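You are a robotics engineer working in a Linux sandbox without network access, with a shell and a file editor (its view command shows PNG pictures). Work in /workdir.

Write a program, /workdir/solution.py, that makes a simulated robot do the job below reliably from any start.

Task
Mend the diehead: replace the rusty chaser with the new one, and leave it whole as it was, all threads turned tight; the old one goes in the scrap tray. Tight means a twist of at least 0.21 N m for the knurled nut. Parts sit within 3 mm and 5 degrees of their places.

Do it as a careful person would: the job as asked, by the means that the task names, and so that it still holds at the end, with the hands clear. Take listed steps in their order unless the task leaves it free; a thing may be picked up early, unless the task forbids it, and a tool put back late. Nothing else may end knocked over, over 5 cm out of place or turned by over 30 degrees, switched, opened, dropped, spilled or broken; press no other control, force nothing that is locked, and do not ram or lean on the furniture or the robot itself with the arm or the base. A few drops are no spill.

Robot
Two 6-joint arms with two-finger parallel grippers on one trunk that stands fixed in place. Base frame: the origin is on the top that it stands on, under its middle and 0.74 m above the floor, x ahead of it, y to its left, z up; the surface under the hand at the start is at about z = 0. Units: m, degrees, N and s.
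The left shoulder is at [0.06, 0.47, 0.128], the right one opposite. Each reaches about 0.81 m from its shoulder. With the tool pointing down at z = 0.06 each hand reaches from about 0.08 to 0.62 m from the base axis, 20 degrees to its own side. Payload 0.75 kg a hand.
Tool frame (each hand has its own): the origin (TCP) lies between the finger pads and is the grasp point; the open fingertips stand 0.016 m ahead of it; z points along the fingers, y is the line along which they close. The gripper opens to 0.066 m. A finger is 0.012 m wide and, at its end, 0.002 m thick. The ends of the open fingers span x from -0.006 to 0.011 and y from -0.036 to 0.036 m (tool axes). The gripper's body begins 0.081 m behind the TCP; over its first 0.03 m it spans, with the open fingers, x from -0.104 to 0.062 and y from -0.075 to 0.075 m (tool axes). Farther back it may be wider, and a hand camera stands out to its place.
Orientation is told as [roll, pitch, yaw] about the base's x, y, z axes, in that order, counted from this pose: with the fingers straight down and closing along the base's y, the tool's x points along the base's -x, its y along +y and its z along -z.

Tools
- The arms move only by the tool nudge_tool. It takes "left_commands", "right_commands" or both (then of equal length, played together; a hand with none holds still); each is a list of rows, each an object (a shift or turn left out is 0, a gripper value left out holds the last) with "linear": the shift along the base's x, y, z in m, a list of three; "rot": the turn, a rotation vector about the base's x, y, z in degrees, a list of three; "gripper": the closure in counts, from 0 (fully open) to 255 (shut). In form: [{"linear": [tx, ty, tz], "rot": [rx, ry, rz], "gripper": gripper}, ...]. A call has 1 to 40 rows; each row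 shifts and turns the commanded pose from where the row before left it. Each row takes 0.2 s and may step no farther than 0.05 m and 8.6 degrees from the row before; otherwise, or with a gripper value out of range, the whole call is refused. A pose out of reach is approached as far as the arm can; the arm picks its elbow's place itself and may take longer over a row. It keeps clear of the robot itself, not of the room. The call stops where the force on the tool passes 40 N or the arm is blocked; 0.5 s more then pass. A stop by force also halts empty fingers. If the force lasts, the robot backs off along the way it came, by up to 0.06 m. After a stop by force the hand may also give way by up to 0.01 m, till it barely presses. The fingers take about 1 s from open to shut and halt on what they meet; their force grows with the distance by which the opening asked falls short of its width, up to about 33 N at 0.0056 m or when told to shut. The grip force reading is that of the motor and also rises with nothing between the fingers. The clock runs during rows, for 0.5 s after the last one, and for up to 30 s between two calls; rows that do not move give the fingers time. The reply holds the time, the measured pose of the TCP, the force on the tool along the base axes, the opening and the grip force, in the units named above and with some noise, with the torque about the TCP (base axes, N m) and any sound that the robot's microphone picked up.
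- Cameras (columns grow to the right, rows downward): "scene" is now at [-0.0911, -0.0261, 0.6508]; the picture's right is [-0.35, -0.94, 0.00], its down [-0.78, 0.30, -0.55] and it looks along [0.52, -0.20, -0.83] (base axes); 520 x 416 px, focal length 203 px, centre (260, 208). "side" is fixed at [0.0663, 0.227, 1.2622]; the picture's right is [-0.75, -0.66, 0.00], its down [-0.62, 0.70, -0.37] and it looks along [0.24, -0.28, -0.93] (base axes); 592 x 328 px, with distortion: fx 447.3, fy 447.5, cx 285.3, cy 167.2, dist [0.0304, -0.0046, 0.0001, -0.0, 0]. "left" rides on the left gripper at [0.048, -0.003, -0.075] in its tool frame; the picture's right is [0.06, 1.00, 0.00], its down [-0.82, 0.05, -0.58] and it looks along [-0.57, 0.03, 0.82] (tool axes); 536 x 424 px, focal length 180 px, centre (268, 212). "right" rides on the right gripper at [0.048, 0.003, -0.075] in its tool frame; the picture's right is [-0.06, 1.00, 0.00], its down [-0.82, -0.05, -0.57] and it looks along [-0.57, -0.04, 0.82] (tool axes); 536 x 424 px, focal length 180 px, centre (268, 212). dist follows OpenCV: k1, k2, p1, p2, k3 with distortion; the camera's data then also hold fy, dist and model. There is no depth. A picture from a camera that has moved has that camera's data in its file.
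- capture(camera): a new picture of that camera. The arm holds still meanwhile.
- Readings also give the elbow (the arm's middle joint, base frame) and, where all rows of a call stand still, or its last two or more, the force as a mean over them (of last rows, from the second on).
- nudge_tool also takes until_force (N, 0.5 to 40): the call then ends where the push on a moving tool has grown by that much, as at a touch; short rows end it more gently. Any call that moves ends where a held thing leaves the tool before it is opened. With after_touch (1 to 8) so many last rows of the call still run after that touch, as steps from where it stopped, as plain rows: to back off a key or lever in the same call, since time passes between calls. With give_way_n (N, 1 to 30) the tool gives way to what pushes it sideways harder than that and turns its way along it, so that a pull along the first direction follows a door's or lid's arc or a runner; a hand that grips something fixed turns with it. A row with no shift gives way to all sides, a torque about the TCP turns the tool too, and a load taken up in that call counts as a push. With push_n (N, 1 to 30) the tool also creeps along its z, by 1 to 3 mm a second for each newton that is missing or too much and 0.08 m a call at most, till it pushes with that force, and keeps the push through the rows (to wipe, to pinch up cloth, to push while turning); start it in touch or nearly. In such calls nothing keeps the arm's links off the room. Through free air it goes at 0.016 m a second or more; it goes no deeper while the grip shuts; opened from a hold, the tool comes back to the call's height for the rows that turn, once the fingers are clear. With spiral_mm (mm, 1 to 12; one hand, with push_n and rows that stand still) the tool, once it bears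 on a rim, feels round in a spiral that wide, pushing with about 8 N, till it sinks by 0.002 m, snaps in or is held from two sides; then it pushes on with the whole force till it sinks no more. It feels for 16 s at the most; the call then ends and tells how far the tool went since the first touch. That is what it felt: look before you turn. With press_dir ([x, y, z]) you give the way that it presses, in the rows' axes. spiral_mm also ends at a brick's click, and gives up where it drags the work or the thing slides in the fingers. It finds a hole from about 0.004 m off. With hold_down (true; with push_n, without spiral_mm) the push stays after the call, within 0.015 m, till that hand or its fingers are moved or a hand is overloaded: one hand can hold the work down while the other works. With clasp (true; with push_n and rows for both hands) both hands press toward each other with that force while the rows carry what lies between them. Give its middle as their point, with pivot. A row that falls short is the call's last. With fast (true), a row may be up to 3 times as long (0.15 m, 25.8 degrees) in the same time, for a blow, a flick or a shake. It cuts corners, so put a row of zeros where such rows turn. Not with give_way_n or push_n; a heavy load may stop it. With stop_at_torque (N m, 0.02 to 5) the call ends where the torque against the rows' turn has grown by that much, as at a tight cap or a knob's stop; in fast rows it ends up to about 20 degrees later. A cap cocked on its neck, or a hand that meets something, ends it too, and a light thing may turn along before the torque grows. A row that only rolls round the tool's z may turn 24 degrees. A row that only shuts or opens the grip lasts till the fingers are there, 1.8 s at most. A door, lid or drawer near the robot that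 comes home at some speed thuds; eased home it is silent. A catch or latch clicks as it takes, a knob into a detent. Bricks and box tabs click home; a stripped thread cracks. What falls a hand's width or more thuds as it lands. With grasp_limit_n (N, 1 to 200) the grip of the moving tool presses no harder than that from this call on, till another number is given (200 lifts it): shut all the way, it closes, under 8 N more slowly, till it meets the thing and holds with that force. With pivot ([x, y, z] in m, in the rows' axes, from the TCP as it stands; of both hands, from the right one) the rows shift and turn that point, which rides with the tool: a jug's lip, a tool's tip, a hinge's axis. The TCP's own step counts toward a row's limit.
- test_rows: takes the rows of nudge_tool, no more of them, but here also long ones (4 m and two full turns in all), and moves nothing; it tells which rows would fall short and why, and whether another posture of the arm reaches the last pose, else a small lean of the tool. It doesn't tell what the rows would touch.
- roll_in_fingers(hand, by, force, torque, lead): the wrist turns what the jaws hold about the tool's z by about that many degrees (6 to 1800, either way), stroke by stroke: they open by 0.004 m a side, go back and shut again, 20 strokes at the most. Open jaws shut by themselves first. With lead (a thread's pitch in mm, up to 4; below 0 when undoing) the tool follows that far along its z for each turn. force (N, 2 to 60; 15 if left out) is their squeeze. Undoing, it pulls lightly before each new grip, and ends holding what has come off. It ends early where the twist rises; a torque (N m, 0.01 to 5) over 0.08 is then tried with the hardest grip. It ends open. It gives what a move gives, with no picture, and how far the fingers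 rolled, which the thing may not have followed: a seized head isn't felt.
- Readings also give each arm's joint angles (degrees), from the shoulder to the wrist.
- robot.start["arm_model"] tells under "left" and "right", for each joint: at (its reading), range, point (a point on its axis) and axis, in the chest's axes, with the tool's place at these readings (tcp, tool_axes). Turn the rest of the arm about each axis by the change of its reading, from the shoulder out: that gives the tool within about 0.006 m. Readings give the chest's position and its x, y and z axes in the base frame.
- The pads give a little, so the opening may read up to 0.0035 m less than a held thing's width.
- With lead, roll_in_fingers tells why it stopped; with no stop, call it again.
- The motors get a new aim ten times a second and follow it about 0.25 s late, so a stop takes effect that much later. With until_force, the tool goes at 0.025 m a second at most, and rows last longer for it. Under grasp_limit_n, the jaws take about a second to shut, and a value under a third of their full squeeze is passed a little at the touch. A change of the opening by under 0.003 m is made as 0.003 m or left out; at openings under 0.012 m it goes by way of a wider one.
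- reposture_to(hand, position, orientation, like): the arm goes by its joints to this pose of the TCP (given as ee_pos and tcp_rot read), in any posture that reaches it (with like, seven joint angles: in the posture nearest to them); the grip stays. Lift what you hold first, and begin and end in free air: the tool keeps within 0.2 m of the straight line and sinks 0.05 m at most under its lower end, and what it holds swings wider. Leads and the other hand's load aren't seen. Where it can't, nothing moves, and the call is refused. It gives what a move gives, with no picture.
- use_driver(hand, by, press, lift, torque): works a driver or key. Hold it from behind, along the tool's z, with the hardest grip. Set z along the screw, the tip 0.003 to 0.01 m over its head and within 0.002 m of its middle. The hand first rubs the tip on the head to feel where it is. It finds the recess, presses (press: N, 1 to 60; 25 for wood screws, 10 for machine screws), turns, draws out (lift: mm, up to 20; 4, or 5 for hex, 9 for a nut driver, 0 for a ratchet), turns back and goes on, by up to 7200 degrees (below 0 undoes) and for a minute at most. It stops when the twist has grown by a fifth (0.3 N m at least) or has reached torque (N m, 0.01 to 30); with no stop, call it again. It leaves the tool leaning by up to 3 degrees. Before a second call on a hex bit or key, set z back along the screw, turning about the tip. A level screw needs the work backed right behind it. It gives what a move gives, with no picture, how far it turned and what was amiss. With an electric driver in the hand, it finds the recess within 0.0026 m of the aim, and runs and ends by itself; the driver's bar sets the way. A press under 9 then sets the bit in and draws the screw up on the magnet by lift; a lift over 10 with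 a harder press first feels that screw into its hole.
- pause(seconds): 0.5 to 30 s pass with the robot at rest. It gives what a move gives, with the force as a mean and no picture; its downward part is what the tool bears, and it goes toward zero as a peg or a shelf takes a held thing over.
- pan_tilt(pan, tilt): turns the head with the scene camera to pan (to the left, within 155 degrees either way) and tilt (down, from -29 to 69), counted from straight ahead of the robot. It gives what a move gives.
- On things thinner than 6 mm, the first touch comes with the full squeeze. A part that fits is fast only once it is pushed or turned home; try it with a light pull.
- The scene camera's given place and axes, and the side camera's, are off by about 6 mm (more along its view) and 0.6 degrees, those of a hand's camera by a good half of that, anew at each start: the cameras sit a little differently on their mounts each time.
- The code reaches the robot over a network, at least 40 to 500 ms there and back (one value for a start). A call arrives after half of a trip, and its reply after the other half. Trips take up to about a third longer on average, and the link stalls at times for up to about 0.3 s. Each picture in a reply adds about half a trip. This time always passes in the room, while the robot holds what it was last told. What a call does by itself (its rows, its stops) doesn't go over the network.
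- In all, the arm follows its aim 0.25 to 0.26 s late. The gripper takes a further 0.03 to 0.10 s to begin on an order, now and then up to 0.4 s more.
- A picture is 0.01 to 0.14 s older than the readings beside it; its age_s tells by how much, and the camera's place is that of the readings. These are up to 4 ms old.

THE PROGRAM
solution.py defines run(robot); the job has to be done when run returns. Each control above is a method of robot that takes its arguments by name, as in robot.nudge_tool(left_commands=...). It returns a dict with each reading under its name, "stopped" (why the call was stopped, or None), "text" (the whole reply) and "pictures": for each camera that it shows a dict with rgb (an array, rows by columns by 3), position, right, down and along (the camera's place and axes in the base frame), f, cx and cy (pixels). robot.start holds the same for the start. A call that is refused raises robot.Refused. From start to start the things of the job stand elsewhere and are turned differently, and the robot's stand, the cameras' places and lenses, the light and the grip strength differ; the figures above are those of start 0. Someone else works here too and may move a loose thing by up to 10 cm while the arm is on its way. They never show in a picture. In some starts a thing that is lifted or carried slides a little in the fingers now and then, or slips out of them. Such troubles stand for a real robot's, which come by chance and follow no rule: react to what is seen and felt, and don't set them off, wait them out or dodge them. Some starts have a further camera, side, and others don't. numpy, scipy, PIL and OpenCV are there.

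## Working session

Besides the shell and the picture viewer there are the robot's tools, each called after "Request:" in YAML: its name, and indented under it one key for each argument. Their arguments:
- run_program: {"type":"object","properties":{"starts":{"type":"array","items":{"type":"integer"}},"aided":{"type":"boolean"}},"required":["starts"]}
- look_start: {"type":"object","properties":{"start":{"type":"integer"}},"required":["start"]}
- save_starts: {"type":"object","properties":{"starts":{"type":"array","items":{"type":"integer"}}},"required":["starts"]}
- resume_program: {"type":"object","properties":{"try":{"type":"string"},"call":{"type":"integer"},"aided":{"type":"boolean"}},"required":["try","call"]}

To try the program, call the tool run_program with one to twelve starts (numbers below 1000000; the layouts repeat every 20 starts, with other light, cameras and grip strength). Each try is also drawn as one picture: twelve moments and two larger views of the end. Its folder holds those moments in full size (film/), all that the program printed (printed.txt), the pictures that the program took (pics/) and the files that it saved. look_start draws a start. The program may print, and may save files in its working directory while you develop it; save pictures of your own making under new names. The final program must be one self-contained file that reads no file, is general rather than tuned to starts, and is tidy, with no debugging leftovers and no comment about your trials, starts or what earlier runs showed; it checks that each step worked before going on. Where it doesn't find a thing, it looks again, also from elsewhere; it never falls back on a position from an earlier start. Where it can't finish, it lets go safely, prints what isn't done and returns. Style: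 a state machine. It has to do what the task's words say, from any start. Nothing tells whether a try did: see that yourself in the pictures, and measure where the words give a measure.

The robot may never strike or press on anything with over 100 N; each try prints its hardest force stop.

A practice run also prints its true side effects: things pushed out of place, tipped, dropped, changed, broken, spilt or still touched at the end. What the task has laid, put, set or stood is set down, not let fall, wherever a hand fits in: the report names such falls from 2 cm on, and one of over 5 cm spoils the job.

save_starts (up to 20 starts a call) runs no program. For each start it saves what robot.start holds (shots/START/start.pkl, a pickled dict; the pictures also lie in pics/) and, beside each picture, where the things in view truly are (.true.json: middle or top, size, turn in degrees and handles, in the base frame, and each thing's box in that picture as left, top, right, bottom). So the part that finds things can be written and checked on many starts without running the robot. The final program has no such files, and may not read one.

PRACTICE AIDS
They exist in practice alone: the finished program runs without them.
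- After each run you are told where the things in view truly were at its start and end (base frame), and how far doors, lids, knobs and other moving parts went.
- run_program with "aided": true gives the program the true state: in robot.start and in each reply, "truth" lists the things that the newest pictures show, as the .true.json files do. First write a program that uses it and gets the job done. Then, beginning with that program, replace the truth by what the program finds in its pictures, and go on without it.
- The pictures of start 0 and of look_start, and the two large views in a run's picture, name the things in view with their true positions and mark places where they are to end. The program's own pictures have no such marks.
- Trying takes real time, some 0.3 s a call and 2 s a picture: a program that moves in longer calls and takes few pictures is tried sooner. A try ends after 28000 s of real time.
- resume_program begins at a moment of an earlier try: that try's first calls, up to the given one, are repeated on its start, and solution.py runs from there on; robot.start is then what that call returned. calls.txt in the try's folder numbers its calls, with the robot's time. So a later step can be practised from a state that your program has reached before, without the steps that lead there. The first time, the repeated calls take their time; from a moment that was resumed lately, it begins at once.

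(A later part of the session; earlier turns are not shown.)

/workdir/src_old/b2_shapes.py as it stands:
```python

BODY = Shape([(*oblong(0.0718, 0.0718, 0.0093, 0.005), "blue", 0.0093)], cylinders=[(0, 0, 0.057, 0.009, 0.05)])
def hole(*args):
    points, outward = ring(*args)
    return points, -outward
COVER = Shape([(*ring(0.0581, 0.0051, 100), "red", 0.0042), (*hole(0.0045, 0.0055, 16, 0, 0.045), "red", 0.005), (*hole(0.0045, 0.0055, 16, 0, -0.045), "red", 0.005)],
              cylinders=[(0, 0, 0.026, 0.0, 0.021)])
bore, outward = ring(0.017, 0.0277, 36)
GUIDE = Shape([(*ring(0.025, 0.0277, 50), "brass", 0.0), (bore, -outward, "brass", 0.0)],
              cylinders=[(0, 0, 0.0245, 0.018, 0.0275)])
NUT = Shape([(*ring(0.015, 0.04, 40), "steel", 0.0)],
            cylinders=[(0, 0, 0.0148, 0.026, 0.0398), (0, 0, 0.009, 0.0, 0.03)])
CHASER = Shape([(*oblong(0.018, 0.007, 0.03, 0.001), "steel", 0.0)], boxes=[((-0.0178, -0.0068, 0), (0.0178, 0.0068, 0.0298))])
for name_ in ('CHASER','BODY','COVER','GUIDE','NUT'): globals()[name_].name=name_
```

```bash
cd /workdir && ls && ls src && cat mk.sh && cat src/a_geom.py
```

```text
D.pkl
__pycache__
an1.py
an2.py
an3.py
an4.py
lg.sh
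mk.sh
pics
raw.py
resume.txt
runs
shots
show.py
solution.py
src
src_old
start0
t1.py
t2.py
t3.py
t4.py
t5.py
t6.py
t7.py
tri.py
util.py
v
vis0.py
vis1.py
a_geom.py
b2_shapes.py
b_vision.py
base0.py
c_hand.py
dbg.py
e1.py
e2.py
e3.py
e4.py
e5.py
e6.py
cat src/a_geom.py src/b_vision.py src/b2_shapes.py src/c_hand.py src/dbg.py src/$1.py > solution.py; python3 -m py_compile solution.py
"""Mend the die head: swap its rusty chaser for the new one and put it together again.

Each hand calibrates itself against the die head with its own camera. All poses are 4 x 4
matrices in the die head's frame (origin on the bench under its middle, the studs on the
y axis) unless said otherwise. Lengths are in metres, angles in radians.
"""

from collections import Counter

import cv2
import numpy as np
from scipy.spatial.transform import Rotation

# ---------------------------------------------------------------- geometry

UP = np.array([0.0, 0.0, 1.0])
FINGERS_DOWN = np.diag([-1.0, 1.0, -1.0])
FINGERTIPS = 0.0155


def frame(rot=None, pos=(0.0, 0.0, 0.0)):
    m = np.eye(4)
    if rot is not None:
        m[:3, :3] = rot
    m[:3, 3] = pos
    return m


def inverse(m):
    return frame(m[:3, :3].T, -m[:3, :3].T @ m[:3, 3])


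def apply(m, points):
    return np.asarray(points, float) @ m[:3, :3].T + m[:3, 3]


def turn(vector):
    return cv2.Rodrigues(np.asarray(vector, float))[0]


def turn_of(rot):
    return Rotation.from_matrix(rot).as_rotvec()


def nudged(m, twist):
    """The pose m, shifted by twist[:3] and turned about its own origin by twist[3:]."""
    return frame(turn(twist[3:]) @ m[:3, :3], m[:3, 3] + twist[:3])


def gap(a, b):
    """The twist that takes pose b to pose a."""
    return np.r_[a[:3, 3] - b[:3, 3], turn_of(a[:3, :3] @ b[:3, :3].T)]


def raised(m, dz):
    return frame(m[:3, :3], m[:3, 3] + dz * UP)


def upright(x, y, z=0.0, yaw=0.0):
    return frame(turn(UP * yaw), (x, y, z))


def pointing_down(x, y, z, yaw=0.0):
    return frame(turn(UP * yaw) @ FINGERS_DOWN, (x, y, z))


def yaw_of(m):
    return np.arctan2(-m[0, 1], m[1, 1])


def heading(vector):
    return np.arctan2(vector[1], vector[0])


def tilt_of(m):
    return np.arccos(min(1.0, abs(m[2, 2])))


def wrap(angle, period=2 * np.pi):
    return (angle + period / 2) % period - period / 2


def norm(v):
    return float(np.linalg.norm(v))


def ramp(x, low, high):
    return np.clip((x - low) / (high - low), 0.0, 1.0)


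class Chain:
    """Nominal kinematics of one arm, in the base frame."""

    JOINTS = [0, 1, 3, 4, 5, 6]

    def __init__(self, start, side):
        model = start["arm_model"][side]
        chest = frame(np.array(start["chest axes"], float).T, start["chest position"])
        self.at = np.radians(model["at"])[self.JOINTS]
        self.limits = np.radians(model["range"])[self.JOINTS]
        self.points = apply(chest, model["point"])[self.JOINTS]
        axes = np.array(model["axis"])[self.JOINTS] @ chest[:3, :3].T
        self.axes = axes / np.linalg.norm(axes, axis=1)[:, None]
        tool = Rotation.from_matrix(np.array(model["tool_axes"]).T).as_matrix()
        self.tool = chest @ frame(tool, model["tcp"])
        self.roll_sense = np.sign(self.axes[5] @ self.tool[:3, 2])

    def forward(self, q):
        """Tool pose and Jacobian at the joint angles q."""
        m, axes, points = np.eye(4), np.zeros((6, 3)), np.zeros((6, 3))
        for j in range(6):
            axes[j] = m[:3, :3] @ self.axes[j]
            points[j] = m[:3, :3] @ self.points[j] + m[:3, 3]
            rot = turn(self.axes[j] * (q[j] - self.at[j]))
            m = m @ frame(rot, self.points[j] - rot @ self.points[j])
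        m = m @ self.tool
        return m, np.vstack([np.cross(axes, m[:3, 3] - points).T, axes.T])

    def guess(self, goal):
        """Joint angles with the elbow up that face a tool pose."""
        swing = wrap(heading(goal[:3, 3] - self.points[0]) - heading(self.points[4] - self.points[0]))
        q = np.array([self.at[0] + swing * self.axes[0, 2], 0.4, 1.3, 0.0, 1.5, 0.0])
        q[5] = self.roll_sense * heading(self.forward(q)[0][:3, :3].T @ goal[:3, 0])
        return q

    def solve(self, goal, q=None):
        """Joint angles (near q, if given) for a tool pose, or None if there are none."""
        q = self.guess(goal) if q is None else np.array(q, float)
        for _ in range(25):
            m, jac = self.forward(q)
            error = gap(goal, m)
            if np.abs(error).max() < 1e-5:
                return q
            step = np.linalg.solve(jac.T @ jac + 1e-5 * np.eye(6), jac.T @ error)
            q += step * min(1.0, 0.4 / np.abs(step).max())
            q[2] = max(q[2], 0.25)
        return None

    def refine(self, pose, q):
        """Coarse joint readings, sharpened by the finer reading of the tool's pose."""
        m, jac = self.forward(q)
        weight = np.array([1e8] * 3 + [1e6] * 3)
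        lhs = jac.T @ (weight[:, None] * jac) + 3e5 * np.eye(6)
        return q + np.linalg.solve(lhs, jac.T @ (weight * gap(pose, m)))
```

```bash
cd /workdir && cat src/b_vision.py
```

```text
# ---------------------------------------------------------------- pictures

MAT_COLOUR = np.array([95.0, 130.0, 103.0])


def likeness(kind, rgb):
    """How much (0 to 1) balanced colours look like a material."""
    r, g, b = rgb[..., 0], rgb[..., 1], rgb[..., 2]
    total = r + g + b + 20
    green, blue = g / (r + 1), b / (r + 1)
    if kind == "red":
        return ramp((r - 1.55 * g) / total, -0.03, 0.06) * ramp(r, 25, 45)
    if kind == "blue":
        return ramp((b - np.maximum(g, r)) / total, 0.02, 0.08)
    if kind == "brass":
        return (ramp((g - b) / total, 0.05, 0.1) * ramp((r - g) / total, 0.0, 0.04)
                * ramp(green, 0.45, 0.6) * ramp(total, 150, 230))
    if kind == "rust":
        return ramp(-green, -0.82, -0.7) * ramp(green - blue, 0.06, 0.14) * ramp(r, 35, 55)
    if kind == "yellow":
        return ramp(green - blue, 0.3, 0.45) * ramp(-green, -1.15, -1.02) * ramp(r, 35, 60)
    if kind == "steel":
        return ramp(-(abs(r - g) + abs(g - b)) / total, -0.09, -0.045) * ramp(total, 100, 160)
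    if kind == "mat":
        hue = np.hypot(r / (g + 1) - MAT_COLOUR[0] / MAT_COLOUR[1], b / (g + 1) - MAT_COLOUR[2] / MAT_COLOUR[1])
        return ramp(-hue, -0.2, -0.12) * ramp(g, 35, 55)
    return ramp(-total, -130, -80)


class Picture:
    """A camera picture whose colours are balanced on the green bench mat."""

    def __init__(self, shot):
        rgb = shot["rgb"].astype(np.float32)
        r, g, b = rgb[::3, ::3].reshape(-1, 3).T
        mat = (g > 1.12 * r) & (g > 1.03 * b) & (g > 40) & (r > 0.5 * g) & (b > 0.5 * g)
        if mat.sum() > 200:
            rgb *= (MAT_COLOUR / [np.median(c[mat]) for c in (r, g, b)]).astype(np.float32)
        self.rgb = rgb
        self.f = shot["f"]
        self.centre = np.array([shot["cx"], shot["cy"]]) - 0.5
        axes = np.array([shot["right"], shot["down"], shot["along"]]).T
        self.read_pose = frame(Rotation.from_matrix(axes).as_matrix(), shot["position"])
        self.pose = self.read_pose
        self.covered = np.zeros(rgb.shape[:2], bool)

    def project(self, points):
        local = (np.asarray(points) - self.pose[:3, 3]) @ self.pose[:3, :3]
        return self.f * local[..., :2] / np.maximum(local[..., 2:], 1e-3) + self.centre

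    def sample(self, pixels):
        pixels = pixels.astype(np.float32)
        return cv2.remap(self.rgb, pixels[..., 0], pixels[..., 1], cv2.INTER_LINEAR,
                         borderMode=cv2.BORDER_REPLICATE)

    def within(self, pixels, margin=4):
        return ((pixels > margin) & (pixels < np.array(self.rgb.shape[1::-1]) - 1 - margin)).all(-1)

    def shows(self, pixels):
        """Whether the pixels lie in the picture and clear of the fingers."""
        shown = self.within(pixels)
        at = np.round(pixels[shown]).astype(int)
        shown[shown] = ~self.covered[at[:, 1], at[:, 0]]
        return shown

    def material(self, kind, points):
        """How much each point of a grid looks like a material; 0 where it is out of sight."""
        pixels = self.project(points)
        return likeness(kind, self.sample(pixels)) * self.shows(pixels)

    def fitness(self, shape, pose, margin):
        """How clearly (up to 1) the shape's material ends at its outline, if it stands at pose."""
        inside, outside = self.material(shape.kind, apply(pose, shape.borders(margin))).mean(axis=1)
        return inside - outside

    def search(self, shape, centre, radius, floor=0.0, cell=0.0015):
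        """The likeliest upright poses of a shape that stands at the height floor, best first."""
        steps = np.arange(-radius - shape.radius, radius + shape.radius, cell)
        x, y = np.meshgrid(centre[0] + steps, centre[1] + steps)
        seen = self.material(shape.kind, np.dstack([x, y, np.full_like(x, floor + shape.points[0, 2])]))
        seen = cv2.GaussianBlur(seen.astype(np.float32), (0, 0), 0.6)
        margin = 0.03 * shape.radius + 1.4 * cell
        half = int((shape.radius + margin) / cell) + 2
        yaws = np.arange(0, shape.period, 1.5 * cell / shape.radius) if shape.period else [0.0]
        scores = []
        for yaw in yaws:
            stencil = np.zeros((2 * half + 1,) * 2, np.float32)
            for sign, border in zip((1, -1), apply(upright(0, 0, 0, yaw), shape.borders(margin))):
                at = np.round(border[:, :2] / cell).astype(int) + half
                np.add.at(stencil, (at[:, 1], at[:, 0]), sign / len(border))
            scores.append(cv2.filter2D(seen, -1, stencil, borderType=cv2.BORDER_CONSTANT))
        best, score = np.argmax(scores, axis=0), np.max(scores, axis=0)
        score[np.hypot(x - centre[0], y - centre[1]) > radius] = 0
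        poses = []
        while len(poses) < 4 and score.max() > 0.4:
            at = np.unravel_index(score.argmax(), score.shape)
            poses.append(upright(x[at], y[at], floor, yaws[best[at]]))
            score[np.hypot(x - x[at], y - y[at]) < 1.5 * shape.radius] = 0
        return poses

    def find_edges(self, pixels, normals, kind, reach):
        """Along each outward normal, the offset at which the material ends, and whether it does."""
        steps = np.arange(-reach - 4, reach + 4.01, 0.5)
        profile = self.sample(pixels[:, None] + steps[None, :, None] * normals[:, None])
        inside = likeness(kind, profile)

        def window(values, first, last):
            return np.mean([values[:, 8 + k:len(steps) - 8 + k] for k in range(first, last + 1)], axis=0)

        contrast = np.linalg.norm(window(profile, 1, 2) - window(profile, -2, -1), axis=2)
        beyond = window(inside, 2, 6) * (0.4 if kind == "steel" else 0.95)
        score = (window(inside, -6, -2) * (1 - beyond) * np.sqrt(np.minimum(contrast, 60))
                 * (1 + contrast / 500) * (contrast > 8) * np.exp(-0.5 * (steps[8:-8] / (0.8 * reach)) ** 2))
        rows, best = np.arange(len(pixels)), score.argmax(axis=1)
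        near = profile[rows[:, None], best[:, None] + 8 + np.arange(-5, 6)]
        first = near[:, :2].mean(axis=1)
        change = near[:, -2:].mean(axis=1) - first
        share = ((near - first[:, None]) * change[:, None]).sum(2) / ((change ** 2).sum(1)[:, None] + 1e-6)
        offsets = steps[8:-8][best] + 0.5 * (5.5 - np.clip(share, 0, 1).sum(axis=1))
        return offsets, (score[rows, best] > 1.0) & self.within(pixels + offsets[:, None] * normals)


# ---------------------------------------------------------------- models of the parts

def ring(radius, z, count, x=0.0, y=0.0):
    angles = np.linspace(0, 2 * np.pi, count, endpoint=False)
    out = np.c_[np.cos(angles), np.sin(angles), np.zeros(count)]
    return np.array([x, y, z]) + radius * out, out


def hole(*where):
    points, outward = ring(*where)
    return points, -outward


def oblong(half_x, half_y, z, spacing):
    points, normals = [], []
    for out, half, span in (((1, 0), half_x, half_y), ((-1, 0), half_x, half_y),
                            ((0, 1), half_y, half_x), ((0, -1), half_y, half_x)):
        out = np.array([*out, 0.0])
        along = np.linspace(-1, 1, int(2 * span / spacing) + 2)[1:-1, None] * span
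        points.append(out * half + along * np.cross(UP, out) + z * UP)
        normals.append(np.tile(out, (len(along), 1)))
    return np.vstack(points), np.vstack(normals)


class Shape:
    """Level outlines of one material that a camera can find, and the upright solids that hide things.

    An outline is (points, outward normals, depth); where the wall under it faces the camera,
    its silhouette lies lower by that depth. The shape looks the same again after a turn of
    period, or is round if that is 0.
    """

    def __init__(self, kind, height, period, outlines, cylinders=(), boxes=()):
        self.kind, self.height, self.period = kind, height, period
        self.points = np.vstack([o[0] for o in outlines])
        self.normals = np.vstack([o[1] for o in outlines])
        self.depths = np.concatenate([[o[2]] * len(o[0]) for o in outlines])
        self.radius = np.linalg.norm(self.points[:, :2], axis=1).max()
        self.cylinders, self.boxes = cylinders, boxes

    def borders(self, margin):
        """Points just inside and just outside the outlines."""
        return np.array([self.points - margin * self.normals, self.points + margin * self.normals])

    def edges(self, eye):
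        """Points, tangents and outward directions of the outlines as seen from eye."""
        facing = ((eye - self.points) * self.normals).sum(axis=1) > 0
        return (self.points - np.outer(facing * self.depths, UP), np.cross(UP, self.normals), self.normals)

    def hides(self, eye, points):
        """Whether the solids stand between the eye and each point."""
        ray = eye - points
        ray[np.abs(ray) < 1e-9] = 1e-9
        hidden = np.zeros(len(points), bool)
        for x, y, radius, low, high in self.cylinders:
            rel = points[:, :2] - (x, y)
            a, b = (ray[:, :2] ** 2).sum(1), (rel * ray[:, :2]).sum(1)
            square = b * b - a * ((rel ** 2).sum(1) - radius ** 2)
            root = np.sqrt(np.maximum(square, 0))
            levels = np.sort((np.array([low, high]) - points[:, 2:]) / ray[:, 2:], axis=1)
            enter = np.maximum((-b - root) / a, levels[:, 0])
            leave = np.minimum((-b + root) / a, levels[:, 1])
            hidden |= (square > 0) & (leave > np.maximum(enter, 0.015))
        for low, high in self.boxes:
            ends = np.sort([(np.array(low) - points) / ray, (np.array(high) - points) / ray], axis=0)
            hidden |= ends[1].min(axis=1) > np.maximum(ends[0].max(axis=1), 0.015)
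        return hidden


class Fingers:
    """The straight silhouette edges of the two fingers at an opening, in the tool frame."""

    kind = "dark"
    LINES = np.array([[[0.01829, 0.0236, -0.03429], [0.00797, 0.00197, 0.01614]],
                      [[0.00773, -0.00012, 0.01505], [-0.00038, -0.00004, 0.01544]],
                      [[-0.00195, 0.00014, 0.01442], [-0.02567, 0.00671, -0.05124]]])

    def __init__(self, width):
        self.lines = [(self.LINES + (0, width / 2, 0)) * (1, side, 1) for side in (1, -1)]
        points, tangents, outward = [], [], []
        for side, lines in zip((1, -1), self.lines):
            for (a, b), shares in zip(lines, (np.linspace(0.05, 0.95, 20), np.linspace(0.3, 0.7, 4),
                                              np.linspace(0.05, 0.95, 24))):
                points.append(a + shares[:, None] * (b - a))
                tangents.append(np.tile((b - a) / norm(b - a), (len(shares), 1)))
                outward.append(tangents[-1] * side)
        self.points, self.tangents, self.sense = np.vstack(points), np.vstack(tangents), np.vstack(outward)

    def edges(self, eye):
        return self.points, self.tangents, np.cross(self.points - eye, self.sense)

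    def hides(self, eye, points):
        return np.zeros(len(points), bool)

    def shadow(self, picture, tool):
        """Mask of the pixels that the fingers cover, with a small margin."""
        mask = np.zeros(picture.rgb.shape[:2], np.uint8)
        for side, lines in zip((1, -1), self.lines):
            outer, tip, inner, root = picture.project(apply(tool, [lines[0, 0], *lines[1], lines[2, 1]]))
            bulge = outer + (0, -12)
            corners = [bulge + (600 * side, -30), bulge, outer, tip, inner, inner + 3 * (root - inner),
                       root + (600 * side, 600)]
            cv2.fillPoly(mask, [np.round(corners).astype(np.int32)], 1)
        return cv2.dilate(mask, cv2.getStructuringElement(cv2.MORPH_ELLIPSE, (7, 7))) > 0
```

```bash
cd /workdir && cat src/b2_shapes.py && cat src/dbg.py
```

```text
class Grip:
    """How a part is held: its width there, the opening to come with, the tool's place and its headings."""

    def __init__(self, width, opening, height, along, yaws):
        self.width, self.opening, self.height, self.along = width, opening, height, along
        self.yaws = np.radians(yaws)

    def tool(self, yaw, lean=0.0):
        """The tool's pose in the part's frame, leaning about the line between the fingertips."""
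        pads = upright(0, 0, 0, yaw) @ pointing_down(self.along, 0, self.height - 0.01)
        return pads @ frame(turn((0, lean, 0))) @ frame(None, (0, 0, -0.01))


class Part:
    """A shape at a pose: in the die head's frame or, while a hand holds it, in the tool's."""

    def __init__(self, name, shape, grip=None, seat=None, seated=False, entry=0.0):
        self.name, self.shape, self.grip = name, shape, grip
        self.seat, self.seated, self.entry = seat, seated, entry
        self.pose = seat if seated else None
        self.hand = None
        self.shown = self.matched = 0

    @property
    def place(self):
        """Its pose in the die head's frame, held or not."""
        return self.hand.pose @ self.pose if self.hand else self.pose

    @property
    def recognised(self):
        """Whether most of its outline was found in the last picture."""
        return self.matched > max(0.55 * self.shown, 0.2 * len(self.shape.points))


def chaser_shape(kind, depth):
    return Shape(kind, 0.03, np.pi, [(*oblong(0.018, 0.007, 0.03, 0.001), depth)],
                 boxes=[((-0.0178, -0.0068, 0), (0.0178, 0.0068, 0.0298))])


BODY = Shape("blue", 0.074, np.pi / 2, [(*oblong(0.0718, 0.0718, 0.0093, 0.005), 0.0093)],
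             cylinders=[(0, 0, 0.057, 0.009, 0.046)])
COVER = Shape("red", 0.021, np.pi, [(*ring(0.0581, 0.0051, 100), 0.0042),
                                    (*hole(0.0045, 0.0055, 16, 0, 0.045), 0.005),
                                    (*hole(0.0045, 0.0055, 16, 0, -0.045), 0.005)],
              cylinders=[(0, 0, 0.026, 0.0, 0.021)])
GUIDE = Shape("brass", 0.028, 0, [(*ring(0.025, 0.0277, 50), 0.0), (*hole(0.017, 0.0277, 36), 0.0)],
              cylinders=[(0, 0, 0.0245, 0.018, 0.0275)])
NUT = Shape("steel", 0.04, 0, [(*ring(0.015, 0.04, 40), 0.0)],
            cylinders=[(0, 0, 0.0148, 0.026, 0.0398), (0, 0, 0.009, 0.0, 0.03)])
TRAY = Shape("yellow", 0.03, np.pi, [(*oblong(0.065, 0.05, 0.03, 0.005), 0.0)])
NEW_CHASER, RUSTY_CHASER = chaser_shape("steel", 0.0), chaser_shape("rust", 0.015)

GUIDE_GRIP = Grip(0.05, 0.066, 0.036, 0.001, (90, -90))
COVER_GRIP = Grip(0.052, 0.066, 0.025, 0.001, (90, -90))
NUT_GRIP = Grip(0.03, 0.048, 0.036, 0.0, range(0, 360, 30))
CHASER_GRIP = Grip(0.014, 0.03, 0.035, 0.003, (180, 0))

# A chaser's x axis points out of the die head, so its teeth are on its -x end.
SLOTS = [upright(0, 0, 0, np.radians(yaw)) @ upright(0.034, 0, 0.03) for yaw in (45, 135, 225, 315)]

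# How far a part may be from where it is thought to be: shifts, then turns.
ON_BENCH = np.array([0.005, 0.005, 0.0, 0.0, 0.0, 0.1])
ON_STUD = np.array([0.0, 0.0, 0.003, 0.0, 0.0, 0.0])
IN_SEAT = np.array([0.0015, 0.0015, 0.003, 0.02, 0.02, 0.02])
IN_HAND = np.array([0.002, 0.0004, 0.004, 0.005, 0.06, 0.01])

# ---- development only
import pickle, os, sys, time, traceback
np.set_printoptions(precision=4, suppress=True, linewidth=200)
LOG = open('dbg.txt', 'w')
REC = []
NCALL = [0]
TRUTH = [None]
def say(*a):
    print(*a, file=LOG, flush=True)
def brief(r, h):
    return f"t={r['t']} {h[0]} {r[h+'_ee_pos']} {r[h+'_tcp_rot']} F{r[h+'_contact_force']} M{r[h+'_moment']} w={r[h+'_width']} g={r[h+'_gripper_force']}"
class Spy:
    def __init__(s, robot):
        s.r = robot; s.start = robot.start; s.Refused = robot.Refused
    def __getattr__(s, name):
        def f(**kw):
            NCALL[0] += 1
            r = getattr(s.r, name)(**kw)
            if name == 'capture':
                TRUTH[0] = r.get('truth', TRUTH[0])
                return r
            if 't' not in r:
                say(f'  [{NCALL[0]}]', name, r['text']); return r
            if name == 'nudge_tool': REC.append((NCALL[0], kw, {k: v for k, v in r.items() if k not in ('pictures', 'truth', 'text')}))
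            h = kw.get('hand') or ('left' if 'left_commands' in kw else 'right')
            o = {k: v for k, v in kw.items() if not k.endswith('commands') and k != 'hand'}
            say(f'  [{NCALL[0]}]', name[:5], len(kw.get(h + '_commands', [])), o or '', brief(r, h), r['stopped'] or '')
            for l in r['text'].split('\n'):
                if l and not l.startswith(('t:', 'left_', 'right_', 'chest', 'head pan', 'stops so far', 'left joints allow', 'right joints allow')): say('     >>', l)
            return r
        return f
def draw(picture, parts, tool, scale=2):
    im = cv2.resize(np.clip(picture.rgb[:, :, ::-1], 0, 255).astype(np.uint8), None, fx=scale, fy=scale, interpolation=cv2.INTER_CUBIC)
    for p in parts:
        pl = tool @ p.pose if p.held else p.pose
        pts = apply(pl, p.shape.edges(apply(inverse(pl), picture.pose[:3, 3]))[0])
        for u in picture.project(pts):
            if abs(u).max() < 2000: cv2.circle(im, tuple(np.round((u + .5) * scale - .5).astype(int)), 1, (255, 255, 0) if p.spread is None else (255, 0, 255), -1)
    return im
_look = Hand.look
def look(self, parts, *a, **k):
    before = self.pose
    pre = dict(state=self.state.copy(), cov=self.cov.copy(), last=self.last_look.copy(), parts=[(p.shape.name, p.pose.copy(), p.spread, p.held) for p in parts])
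    pic = _look(self, parts, *a, **k)
    d = gap(self.pose, before)
    say(f'  [{NCALL[0]}] look {self.side[0]} at', (self.pose[:3, 3] * 1000).round(1), np.degrees(turn_of(self.pose[:3, :3] @ FINGERS_DOWN)).round(1), 'd', (d[:3] * 1000).round(1), np.degrees(d[3:]).round(2), ' '.join(f'{p.shape.name}:{p.matched}/{p.shown}' for p in parts))
    for p in parts:
        if p.spread is not None:
            w = self.pose @ p.pose if p.held else p.pose
            say('       ', p.shape.name, (w[:3, 3] * 1000).round(1), 'axis', np.degrees(w[:2, 2]).round(1), 'yaw %.1f' % np.degrees(yaw_of(w)), ('in hand ' + str((p.pose[:3, 3] * 1000).round(1)) + str(np.degrees(p.pose[:2, 2]).round(1))) if p.held else '')
    os.makedirs('dbg', exist_ok=True)
    cv2.imwrite(f'dbg/{NCALL[0]:04d}.jpg', draw(pic, parts, self.pose), [cv2.IMWRITE_JPEG_QUALITY, 80])
    pickle.dump(dict(pre, side=self.side, origin=self.origin, rgb=np.clip(pic.rgb, 0, 255).astype(np.uint8), f=pic.f, centre=pic.centre, pose=pic.pose, read_pose=pic.read_pose, tool=self.pose, covered=np.packbits(pic.covered), reading={k: v for k, v in self.link.reading.items() if k not in ('pictures', 'text')}, truth=TRUTH[0], post=self.state, postparts=[p.pose for p in parts]), open(f'dbg/{NCALL[0]:04d}.pkl', 'wb'))
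    return pic
Hand.look = look
def truth(origin, names=('nut', 'cover', 'guide', 'chaser')):
    for t in TRUTH[0] or []:
        if any(n in t['name'] for n in names) and 'centre' in t:
            say('    T', t['name'], (apply(inverse(origin), t['centre']) * 1000).round(0), 'yaw', t.get('yaw'), 'tilt', t.get('tilt'))
_settle = Hand.settle
def settle(self, goal, *a, **k):
    n = NCALL[0]; ok = _settle(self, goal, *a, **k); e = gap(self.pose, goal)
    say('  settle', ok, NCALL[0] - n, (e[:3] * 1000).round(1), np.degrees(e[3:]).round(1))
    return ok
Hand.settle = settle

class Keep(pickle.Pickler):
    def persistent_id(s, o):
        if isinstance(o, Spy): return 'robot'
        if isinstance(o, (type, Shape)) or callable(o):
            for k, v in globals().items():
                if v is o and getattr(o, '__module__', None) == __name__: return k
class Load(pickle.Unpickler):
    def persistent_load(s, k): return s.robot if k == 'robot' else globals()[k]
def checkpoint(obj, label=''):
    os.makedirs('ck', exist_ok=True)
    with open(f'ck/{NCALL[0]:04d}.pkl', 'wb') as f: Keep(f).dump((NCALL[0], obj))
    say(f'CK {NCALL[0]} {label}')
def restore(robot):
    if robot.start['t'] == 0: return None
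    with open(open('/workdir/resume.txt').read().strip(), 'rb') as f:
        u = Load(f); u.robot = robot; NCALL[0], obj = u.load()
    return obj
```

```bash
cd /workdir && cat src/c_hand.py
```

```text
def fit(picture, poses, state, cov, parts, spreads, fingers, reach):
    """Iterated Kalman update of a hand's calibration and of loose parts from one picture's edges.

    poses gives the tool's and the camera's pose for a state; spreads tells which parts are loose.
    """
    loose, size = list(spreads), len(state)
    prior = np.zeros((size + 6 * len(loose),) * 2)
    prior[:size, :size] = np.linalg.inv(cov)
    prior[size:, size:] = np.diag(np.concatenate([[]] + [(spreads[part] + 1e-6) ** -2.0 for part in loose]))
    first = [part.pose for part in loose]
    x, information = np.zeros(len(prior)), prior
    for reach in [reach] * (2 if reach > 8 else 1) + [r for r in (16, 10, 6, 4, 2.5) if r < reach] + [2, 2]:
        tool, picture.pose = poses(state + x[:size])
        bumped = [poses(state + x[:size] + 1e-5 * e) for e in np.eye(size)]
        by_tool = np.array([gap(t, tool) for t, _ in bumped]).T / 1e-5
        by_camera = np.array([gap(c, picture.pose) for _, c in bumped]).T / 1e-5
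        picture.covered = fingers.shape.shadow(picture, tool)
        placed = {part: tool @ part.pose if part.hand else part.pose for part in parts}
        blocks = []
        for part, place in [*placed.items(), (fingers, tool)]:
            points, slope, offsets = match(picture, part, place, None if part is fingers else placed, reach)
            jac = np.zeros((len(points), len(x)))
            jac[:, :size] = -np.c_[slope, np.cross(points - picture.pose[:3, 3], slope)] @ by_camera
            if part.hand or part is fingers:
                jac[:, :size] += np.c_[slope, np.cross(points - tool[:3, 3], slope)] @ by_tool
            if part in loose:
                axes = tool[:3, :3] if part.hand else np.eye(3)
                column = size + 6 * loose.index(part)
                jac[:, column:column + 6] = np.c_[slope @ axes, np.cross(points - place[:3, 3], slope) @ axes]
            blocks.append((jac, offsets, np.full(len(offsets), 2.0 if part is fingers else 0.8)))
        jac, offsets, noise = (np.concatenate(b) for b in zip(*blocks))
        step = np.zeros(len(x))
        for scale in (1.0, 0.6, 0.35, 0.25, 0.2):
            cut = max(0.4, reach * scale)
            weight = 1 / (1 + ((offsets - jac @ step) / cut) ** 2) / (noise * max(1.0, cut)) ** 2
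            information = jac.T @ (weight[:, None] * jac) + prior
            step = np.linalg.solve(information, jac.T @ (weight * offsets) - prior @ x)
        x += step
        for k, part in enumerate(loose):
            part.pose = nudged(first[k], x[size + 6 * k:size + 6 * k + 6])
    picture.pose = poses(state + x[:size])[1]
    return state + x[:size], np.linalg.inv(information)[:size, :size]


def match(picture, part, place, occluders, reach):
    """The outline points whose edge is found, how their pixels move with them, and how far off the edge is."""
    eye = picture.pose[:3, 3]
    points, tangents, outward = part.shape.edges(apply(inverse(place), eye))
    points, tangents, outward = apply(place, points), tangents @ place[:3, :3].T, outward @ place[:3, :3].T
    pixels = picture.project(points)
    normals = (picture.project(points + 1e-4 * tangents) - pixels)[:, ::-1] * (1, -1)
    normals *= np.sign(((picture.project(points + 1e-4 * outward) - pixels) * normals).sum(1))[:, None]
    normals /= np.linalg.norm(normals, axis=1)[:, None] + 1e-12
    shown = picture.within(pixels) if occluders is None else picture.shows(pixels)
    for other, where in (occluders or {}).items():
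        shown &= ~other.shape.hides(apply(inverse(where), eye), apply(inverse(where), points + 3e-4 * outward))
    offsets, found = np.zeros(len(points)), shown.copy()
    if shown.any():
        offsets[shown], found[shown] = picture.find_edges(pixels[shown], normals[shown], part.shape.kind, reach)
    part.shown, part.matched = int(shown.sum()), int((found & (np.abs(offsets) < 1.0)).sum())
    slope = np.stack([((picture.project(points + 1e-6 * e) - pixels) * normals).sum(1) / 1e-6
                      for e in np.eye(3)], axis=1)
    return points[found], slope[found], offsets[found]


# ---------------------------------------------------------------- one calibrated hand

class Trouble(Exception):
    """A step didn't work."""


class Link:
    """The robot's controls, its newest readings and the die head's pose in the base frame."""

    def __init__(self, robot):
        self.robot, self.reading, self.origin = robot, robot.start, np.eye(4)

    def call(self, name, **arguments):
        try:
            self.reading = getattr(self.robot, name)(**arguments)
        except self.robot.Refused as refusal:
            raise Trouble(f"a call was refused: {refusal}") from refusal
        return self.reading

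    def capture(self, camera):
        return Picture(self.robot.capture(camera=camera)["pictures"][camera])


class Hand:
    """An arm with its camera, calibrated into the die head's frame from what it sees.

    The filter's state holds the arm's place (3), joint offsets (5), sag under its weight (3),
    the camera's mounting error (6) and a small remainder (6) that fades as the arm moves.
    """

    SPREAD = np.r_[0.012, 0.012, 0.06, 0.015, 0.015, 0.04, 0.03, 0.02, 0.03, 0.04, 0.05,
                   [0.004] * 3, [0.006] * 3, [0.0006] * 3, [0.003] * 3]
    DEAD_BAND = np.radians([0.1, 0.7, 0.22, 0.2, 0.17, 0.12])
    WAIST, SHOULDER, ELBOW, FOREARM, WRIST, ROLL = np.eye(6)

    def __init__(self, link, side):
        self.link, self.side = link, side
        self.chain = Chain(link.robot.start, side)
        self.mounts = []
        self.aim = self.last_look = self.q
        self.forget()

    def forget(self):
        self.state, self.cov = np.zeros(len(self.SPREAD)), np.diag(self.SPREAD ** 2)

    # ---- readings

    def read(self, name):
        return self.link.reading[f"{self.side}_{name}"]

    @property
    def read_pose(self):
        rot = Rotation.from_euler("xyz", self.read("tcp_rot"), degrees=True).as_matrix()
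        return frame(rot @ FINGERS_DOWN, self.read("ee_pos"))

    @property
    def q(self):
        return self.chain.refine(self.read_pose, np.radians(self.read("joint angles"))[Chain.JOINTS])

    @property
    def pose(self):
        return self.tool_at(self.q)

    @property
    def roll(self):
        return self.q[5] * self.chain.roll_sense

    @property
    def shoulder(self):
        return apply(inverse(self.link.origin), self.chain.points[0])

    def grips(self, width):
        return -0.0045 < self.read("width") - width < 0.0025 and self.read("gripper_force") > 5

    # ---- calibrated kinematics

    def placement(self, state):
        foot = self.chain.points[0]
        return inverse(self.link.origin) @ frame(turn(UP * state[2]), foot + (*state[:2], 0)) @ frame(None, -foot)

    def bend(self, q, state):
        m, jac = self.chain.forward(q)
        lever = -(jac[2] + np.cross(jac[3:].T, -0.1 * m[:3, 2])[:, 2])
        return np.r_[0, state[3:8]] + lever * np.r_[0, state[8:10], 0, state[10], 0]

    def tool_at(self, q, state=None):
        state = self.state if state is None else state
        return nudged(self.placement(state) @ self.chain.forward(q + self.bend(q, state))[0], state[17:])

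    def joints_for(self, goal, near=None):
        """The joint readings at which the tool truly is at goal, or None."""
        bent = self.chain.solve(inverse(self.placement(self.state)) @ nudged(goal, -self.state[17:]), near)
        if bent is None:
            return None
        q = bent - self.bend(bent - self.bend(bent, self.state), self.state)
        return np.r_[q[:5], wrap(q[5])] if near is None else q

    def strain(self, goal):
        """How awkward a tool pose is for the arm: 0 if easy, infinite if it can't be held."""
        q = self.joints_for(goal)
        if q is None or q[2] < 0.36 or np.any(np.abs(q - self.chain.limits.mean(1)) > np.ptp(self.chain.limits, 1) / 2 - 0.06):
            return np.inf
        body = self.link.origin @ goal @ frame(None, (-0.02, 0, -0.1))
        pole = body[:3, :3].T @ -np.r_[body[:2, 3], 0]
        if abs(pole[0]) < 0.115 and abs(pole[1]) < 0.105:
            return np.inf
        return float(ramp(-q[2], -1.1, -0.3) + 0.3 * ramp(abs(q[5]), 2.3, 3.0))

    def within_reach(self, goal):
        """The tool pose, drawn in towards an easy place and rolled as far as needed to be held."""
        easy = self.shoulder + 0.35 * self.link.origin[:3, :3].T @ (0.8, -0.6 * np.sign(self.chain.points[0, 1]), 0)
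        for share in np.linspace(0, 1, 26):
            drawn = nudged(goal, np.r_[share * (easy - goal[:3, 3])[:2], 0, 0, 0, 0])
            for roll in (0.0, 0.35):
                if self.strain(drawn @ upright(0, 0, 0, roll)) < np.inf:
                    return drawn @ upright(0, 0, 0, roll)
        raise Trouble(f"the {self.side} hand can't get near {np.round(goal[:3, 3], 3)}")

    def rolled(self, goal, roll):
        """The tool pose, turned about its z till the wrist stands at that roll."""
        return goal @ upright(0, 0, 0, roll - self.reachable(goal)[5] * self.chain.roll_sense)

    def reachable(self, goal):
        q = self.joints_for(goal)
        if q is None:
            raise Trouble(f"the {self.side} hand can't reach {np.round(goal[:3, 3], 3)}")
        return q

    # ---- seeing

    def capture(self):
        """A picture, posed by the present calibration."""
        picture = self.link.capture(self.side)
        self.mounts.append(inverse(self.read_pose) @ picture.read_pose)
        picture.mount = frame(Rotation.from_matrix([m[:3, :3] for m in self.mounts]).mean().as_matrix(),
                              np.median([m[:3, 3] for m in self.mounts], axis=0))
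        picture.q = self.chain.refine(picture.read_pose @ inverse(picture.mount), self.q)
        keep = np.ones(len(self.state))
        keep[17:] = 0.9 * np.exp(-norm(picture.q - self.last_look) / 0.5)
        self.last_look = picture.q
        self.state = self.state * keep
        self.cov = self.cov * np.outer(keep, keep) + np.diag((1 - keep ** 2) * self.SPREAD ** 2)
        tool, picture.pose = self.poses(picture, self.state)
        picture.covered = Fingers(self.read("width")).shadow(picture, tool)
        return picture

    def poses(self, picture, state):
        tool = self.tool_at(picture.q, state)
        return tool, tool @ nudged(picture.mount, state[11:17])

    def align(self, picture, point, seen_at):
        """Correct the calibration roughly, given where a known point seems to be."""
        def pixel(state):
            picture.pose = self.poses(picture, state)[1]
            return picture.project(point)

        target, first = picture.project(seen_at), pixel(self.state)
        slope = np.array([pixel(self.state + 1e-5 * e) - first for e in np.eye(len(self.state))]).T / 1e-5
        gain = self.cov @ slope.T @ np.linalg.inv(slope @ self.cov @ slope.T + 25 * np.eye(2))
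        self.state, self.cov = self.state + gain @ (target - first), self.cov - gain @ slope @ self.cov

    def study(self, picture, parts, spreads, reach):
        """Fit the calibration, and the poses of the parts that have a spread, to the picture's edges."""
        fingers = Part("fingers", Fingers(self.read("width")))
        self.state, self.cov = fit(picture, lambda state: self.poses(picture, state), self.state, self.cov,
                                   parts, spreads, fingers, reach)

    # ---- moving

    def send(self, rows, **options):
        return self.link.call("nudge_tool", **{f"{self.side}_commands": rows}, **options)

    def command(self, aim):
        """The commanded pose under which the arm's weight lets the joints sag to the angles aim."""
        reach = norm(self.chain.forward(aim)[0][:2, 3] - self.chain.points[0, :2])
        roll = aim[5] * self.chain.roll_sense
        sag = [0, -2.3 * reach, -0.75, (0.1 - 0.25 * np.cos(roll)) * self.chain.roll_sense, 0.43 + 0.35 * np.sin(roll), 0]
        return self.chain.forward(aim + np.radians(sag))[0]

    def drive(self, joints, rest=1, opening=None, touching=False, slacken=False, **options):
        """Go through joint angles, leading each joint by its friction's dead band; tell if it was stopped.

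        In free air the friction's state is taken anew from where the joints come to rest, and a
        stop is a trouble. In touch with something the command stays ahead of them, and presses.
        """
        start = q = self.q
        lag = np.where(slacken, 0.0, self.aim - q)
        commanded, rows = self.command(self.aim), []
        for goal in joints:
            moves = np.abs(goal - q) > 3e-4
            lag = np.where(moves, np.sign(goal - q) * self.DEAD_BAND, lag)
            q = np.where(moves, goal, q)
            target = self.command(q + lag)
            step = gap(target, commanded)
            for left in range(int(max(norm(step[:3]) / 0.048, norm(step[3:]) / 0.146)) + 1, 0, -1):
                step = gap(target, commanded) / left
                shift, rot = np.round(step[:3], 4), np.round(np.degrees(step[3:]), 1)
                rows.append({"linear": shift.tolist(), "rot": rot.tolist()})
                commanded = nudged(commanded, np.r_[shift, np.radians(rot)])
        rows += [{"linear": [0.0, 0.0, 0.0]}] * rest
        if opening is not None:
            rows = [{**row, "gripper": counts(opening)} for row in rows]
        stopped = None
        for first in range(0, len(rows), 40):
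            stopped = stopped or self.send(rows[first:first + 40], **options)["stopped"]
        now = self.q
        self.aim = now if stopped else q + lag
        if not stopped and not touching:
            slid = (np.abs(now - start) > 0.002) & (np.abs(q - start) > 3e-4)
            self.aim = now + np.clip(np.where(slid, lag, self.aim - now), -self.DEAD_BAND, self.DEAD_BAND)
        if stopped and not touching:
            raise Trouble(f"the {self.side} hand was stopped: {stopped}")
        return bool(stopped)

    def move(self, goal, step=0.03, **options):
        """A straight line to a tool pose, with the wrist rolling the way that its range allows."""
        here, joints, end = self.pose, [self.q], self.reachable(goal)
        roll = np.clip(end[5], *(self.chain.limits[5] * 0.985)) - joints[0][5]
        way = gap(goal @ upright(0, 0, 0, (joints[0][5] - end[5]) * self.chain.roll_sense), here)
        count = int(max(norm(way[:3]) / step, norm(way[3:]) / 0.14, abs(roll) / 0.135)) + 1
        for k in range(1, count + 1):
            q = self.joints_for(nudged(here, way * k / count), joints[-1])
            joints.append(joints[-1] + (end - joints[-1]) * (1 - self.ROLL) / (count - k + 1) if q is None else q)
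        return self.drive([q + self.ROLL * roll * k / count for k, q in enumerate(joints)][1:], **options)

    def spin(self, angle, **options):
        """Roll the wrist alone; a positive angle is clockwise as the tool sees it."""
        start, count = np.where(self.ROLL, self.aim, self.q), int(abs(angle) / 0.14) + 1
        return self.drive([start + self.ROLL * self.chain.roll_sense * angle * k / count
                           for k in range(1, count + 1)], touching=True, **options)

    def slopes(self, q, tip):
        """How each joint shifts the point tip of the tool."""
        here = apply(self.tool_at(q), tip)
        return np.array([apply(self.tool_at(q + 1e-4 * e), tip) - here for e in np.eye(6)]).T / 1e-4

    def sideways(self, q, tip, shift):
        """The turn of waist and wrist that shifts the point tip that far in x and y."""
        pair = np.array([self.WAIST, self.WRIST])
        return np.linalg.solve(self.slopes(q, tip)[:2] @ pair.T, shift) @ pair

    def downward(self, q, tip, depth):
        """The turn of the shoulder that sinks the point tip that far."""
        return -self.SHOULDER * depth / self.slopes(q, tip)[2, 1]

    def dip(self, tip, depth):
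        """Sink (or rise) by the shoulder alone, so that the other joints stay where they were set."""
        q, count = self.q, int(abs(depth) / 0.002) + 1
        way = self.downward(q, tip, depth)
        self.drive([q + way * k / count for k in range(1, count + 1)], rest=2, touching=True, slacken=True)

    def wiggle(self, tip, radius):
        """Circle sideways about the present place, keeping up the push."""
        q = self.q
        share = np.linspace(0, 1, 31)[1:, None]
        size = radius * np.minimum(1.0, np.minimum(2.5 * share, 8 * (1 - share)))
        circles = size * np.c_[np.cos(6 * np.pi * share), np.sin(6 * np.pi * share)]
        self.drive(q + circles @ [self.sideways(q, tip, e) for e in np.eye(2)], touching=True)

    def settle(self, goal, tip=(0.0, 0.0, 0.0), tolerance=0.0008, height=0.0018, lean=0.015):
        """Small corrections till the point tip of the tool rests at its place at goal, or nearly."""
        for tries in range(24):
            slack = 1 + max(0, tries - 10) / 10
            error = apply(goal, tip) - apply(self.pose, tip)
            if abs(error[2]) > slack * height or norm(gap(goal, self.pose)[3:]) > slack * lean or norm(error[:2]) > 0.004:
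                self.move(goal)
            elif norm(error[:2]) > slack * tolerance:
                q = self.q
                step = self.sideways(q, tip, error[:2])
                step *= np.abs(step) * np.linalg.norm(self.slopes(q, tip), axis=0) > 0.6 * tolerance
                self.drive([q + 0.7 * step], slacken=step == 0)
            else:
                return
        if norm(apply(goal, tip) - apply(self.pose, tip)) > 0.005:
            raise Trouble(f"the {self.side} hand doesn't get to its place")

    def jaws(self, opening):
        """Take the strain off the joints, so that they stay put, and work the fingers."""
        self.drive([self.q], rest=0, touching=True, slacken=True)
        self.send([{"gripper": counts(opening)}])


def counts(opening):
    return int(np.clip(round(255 * (1 - opening / 0.066)), 0, 255))
```

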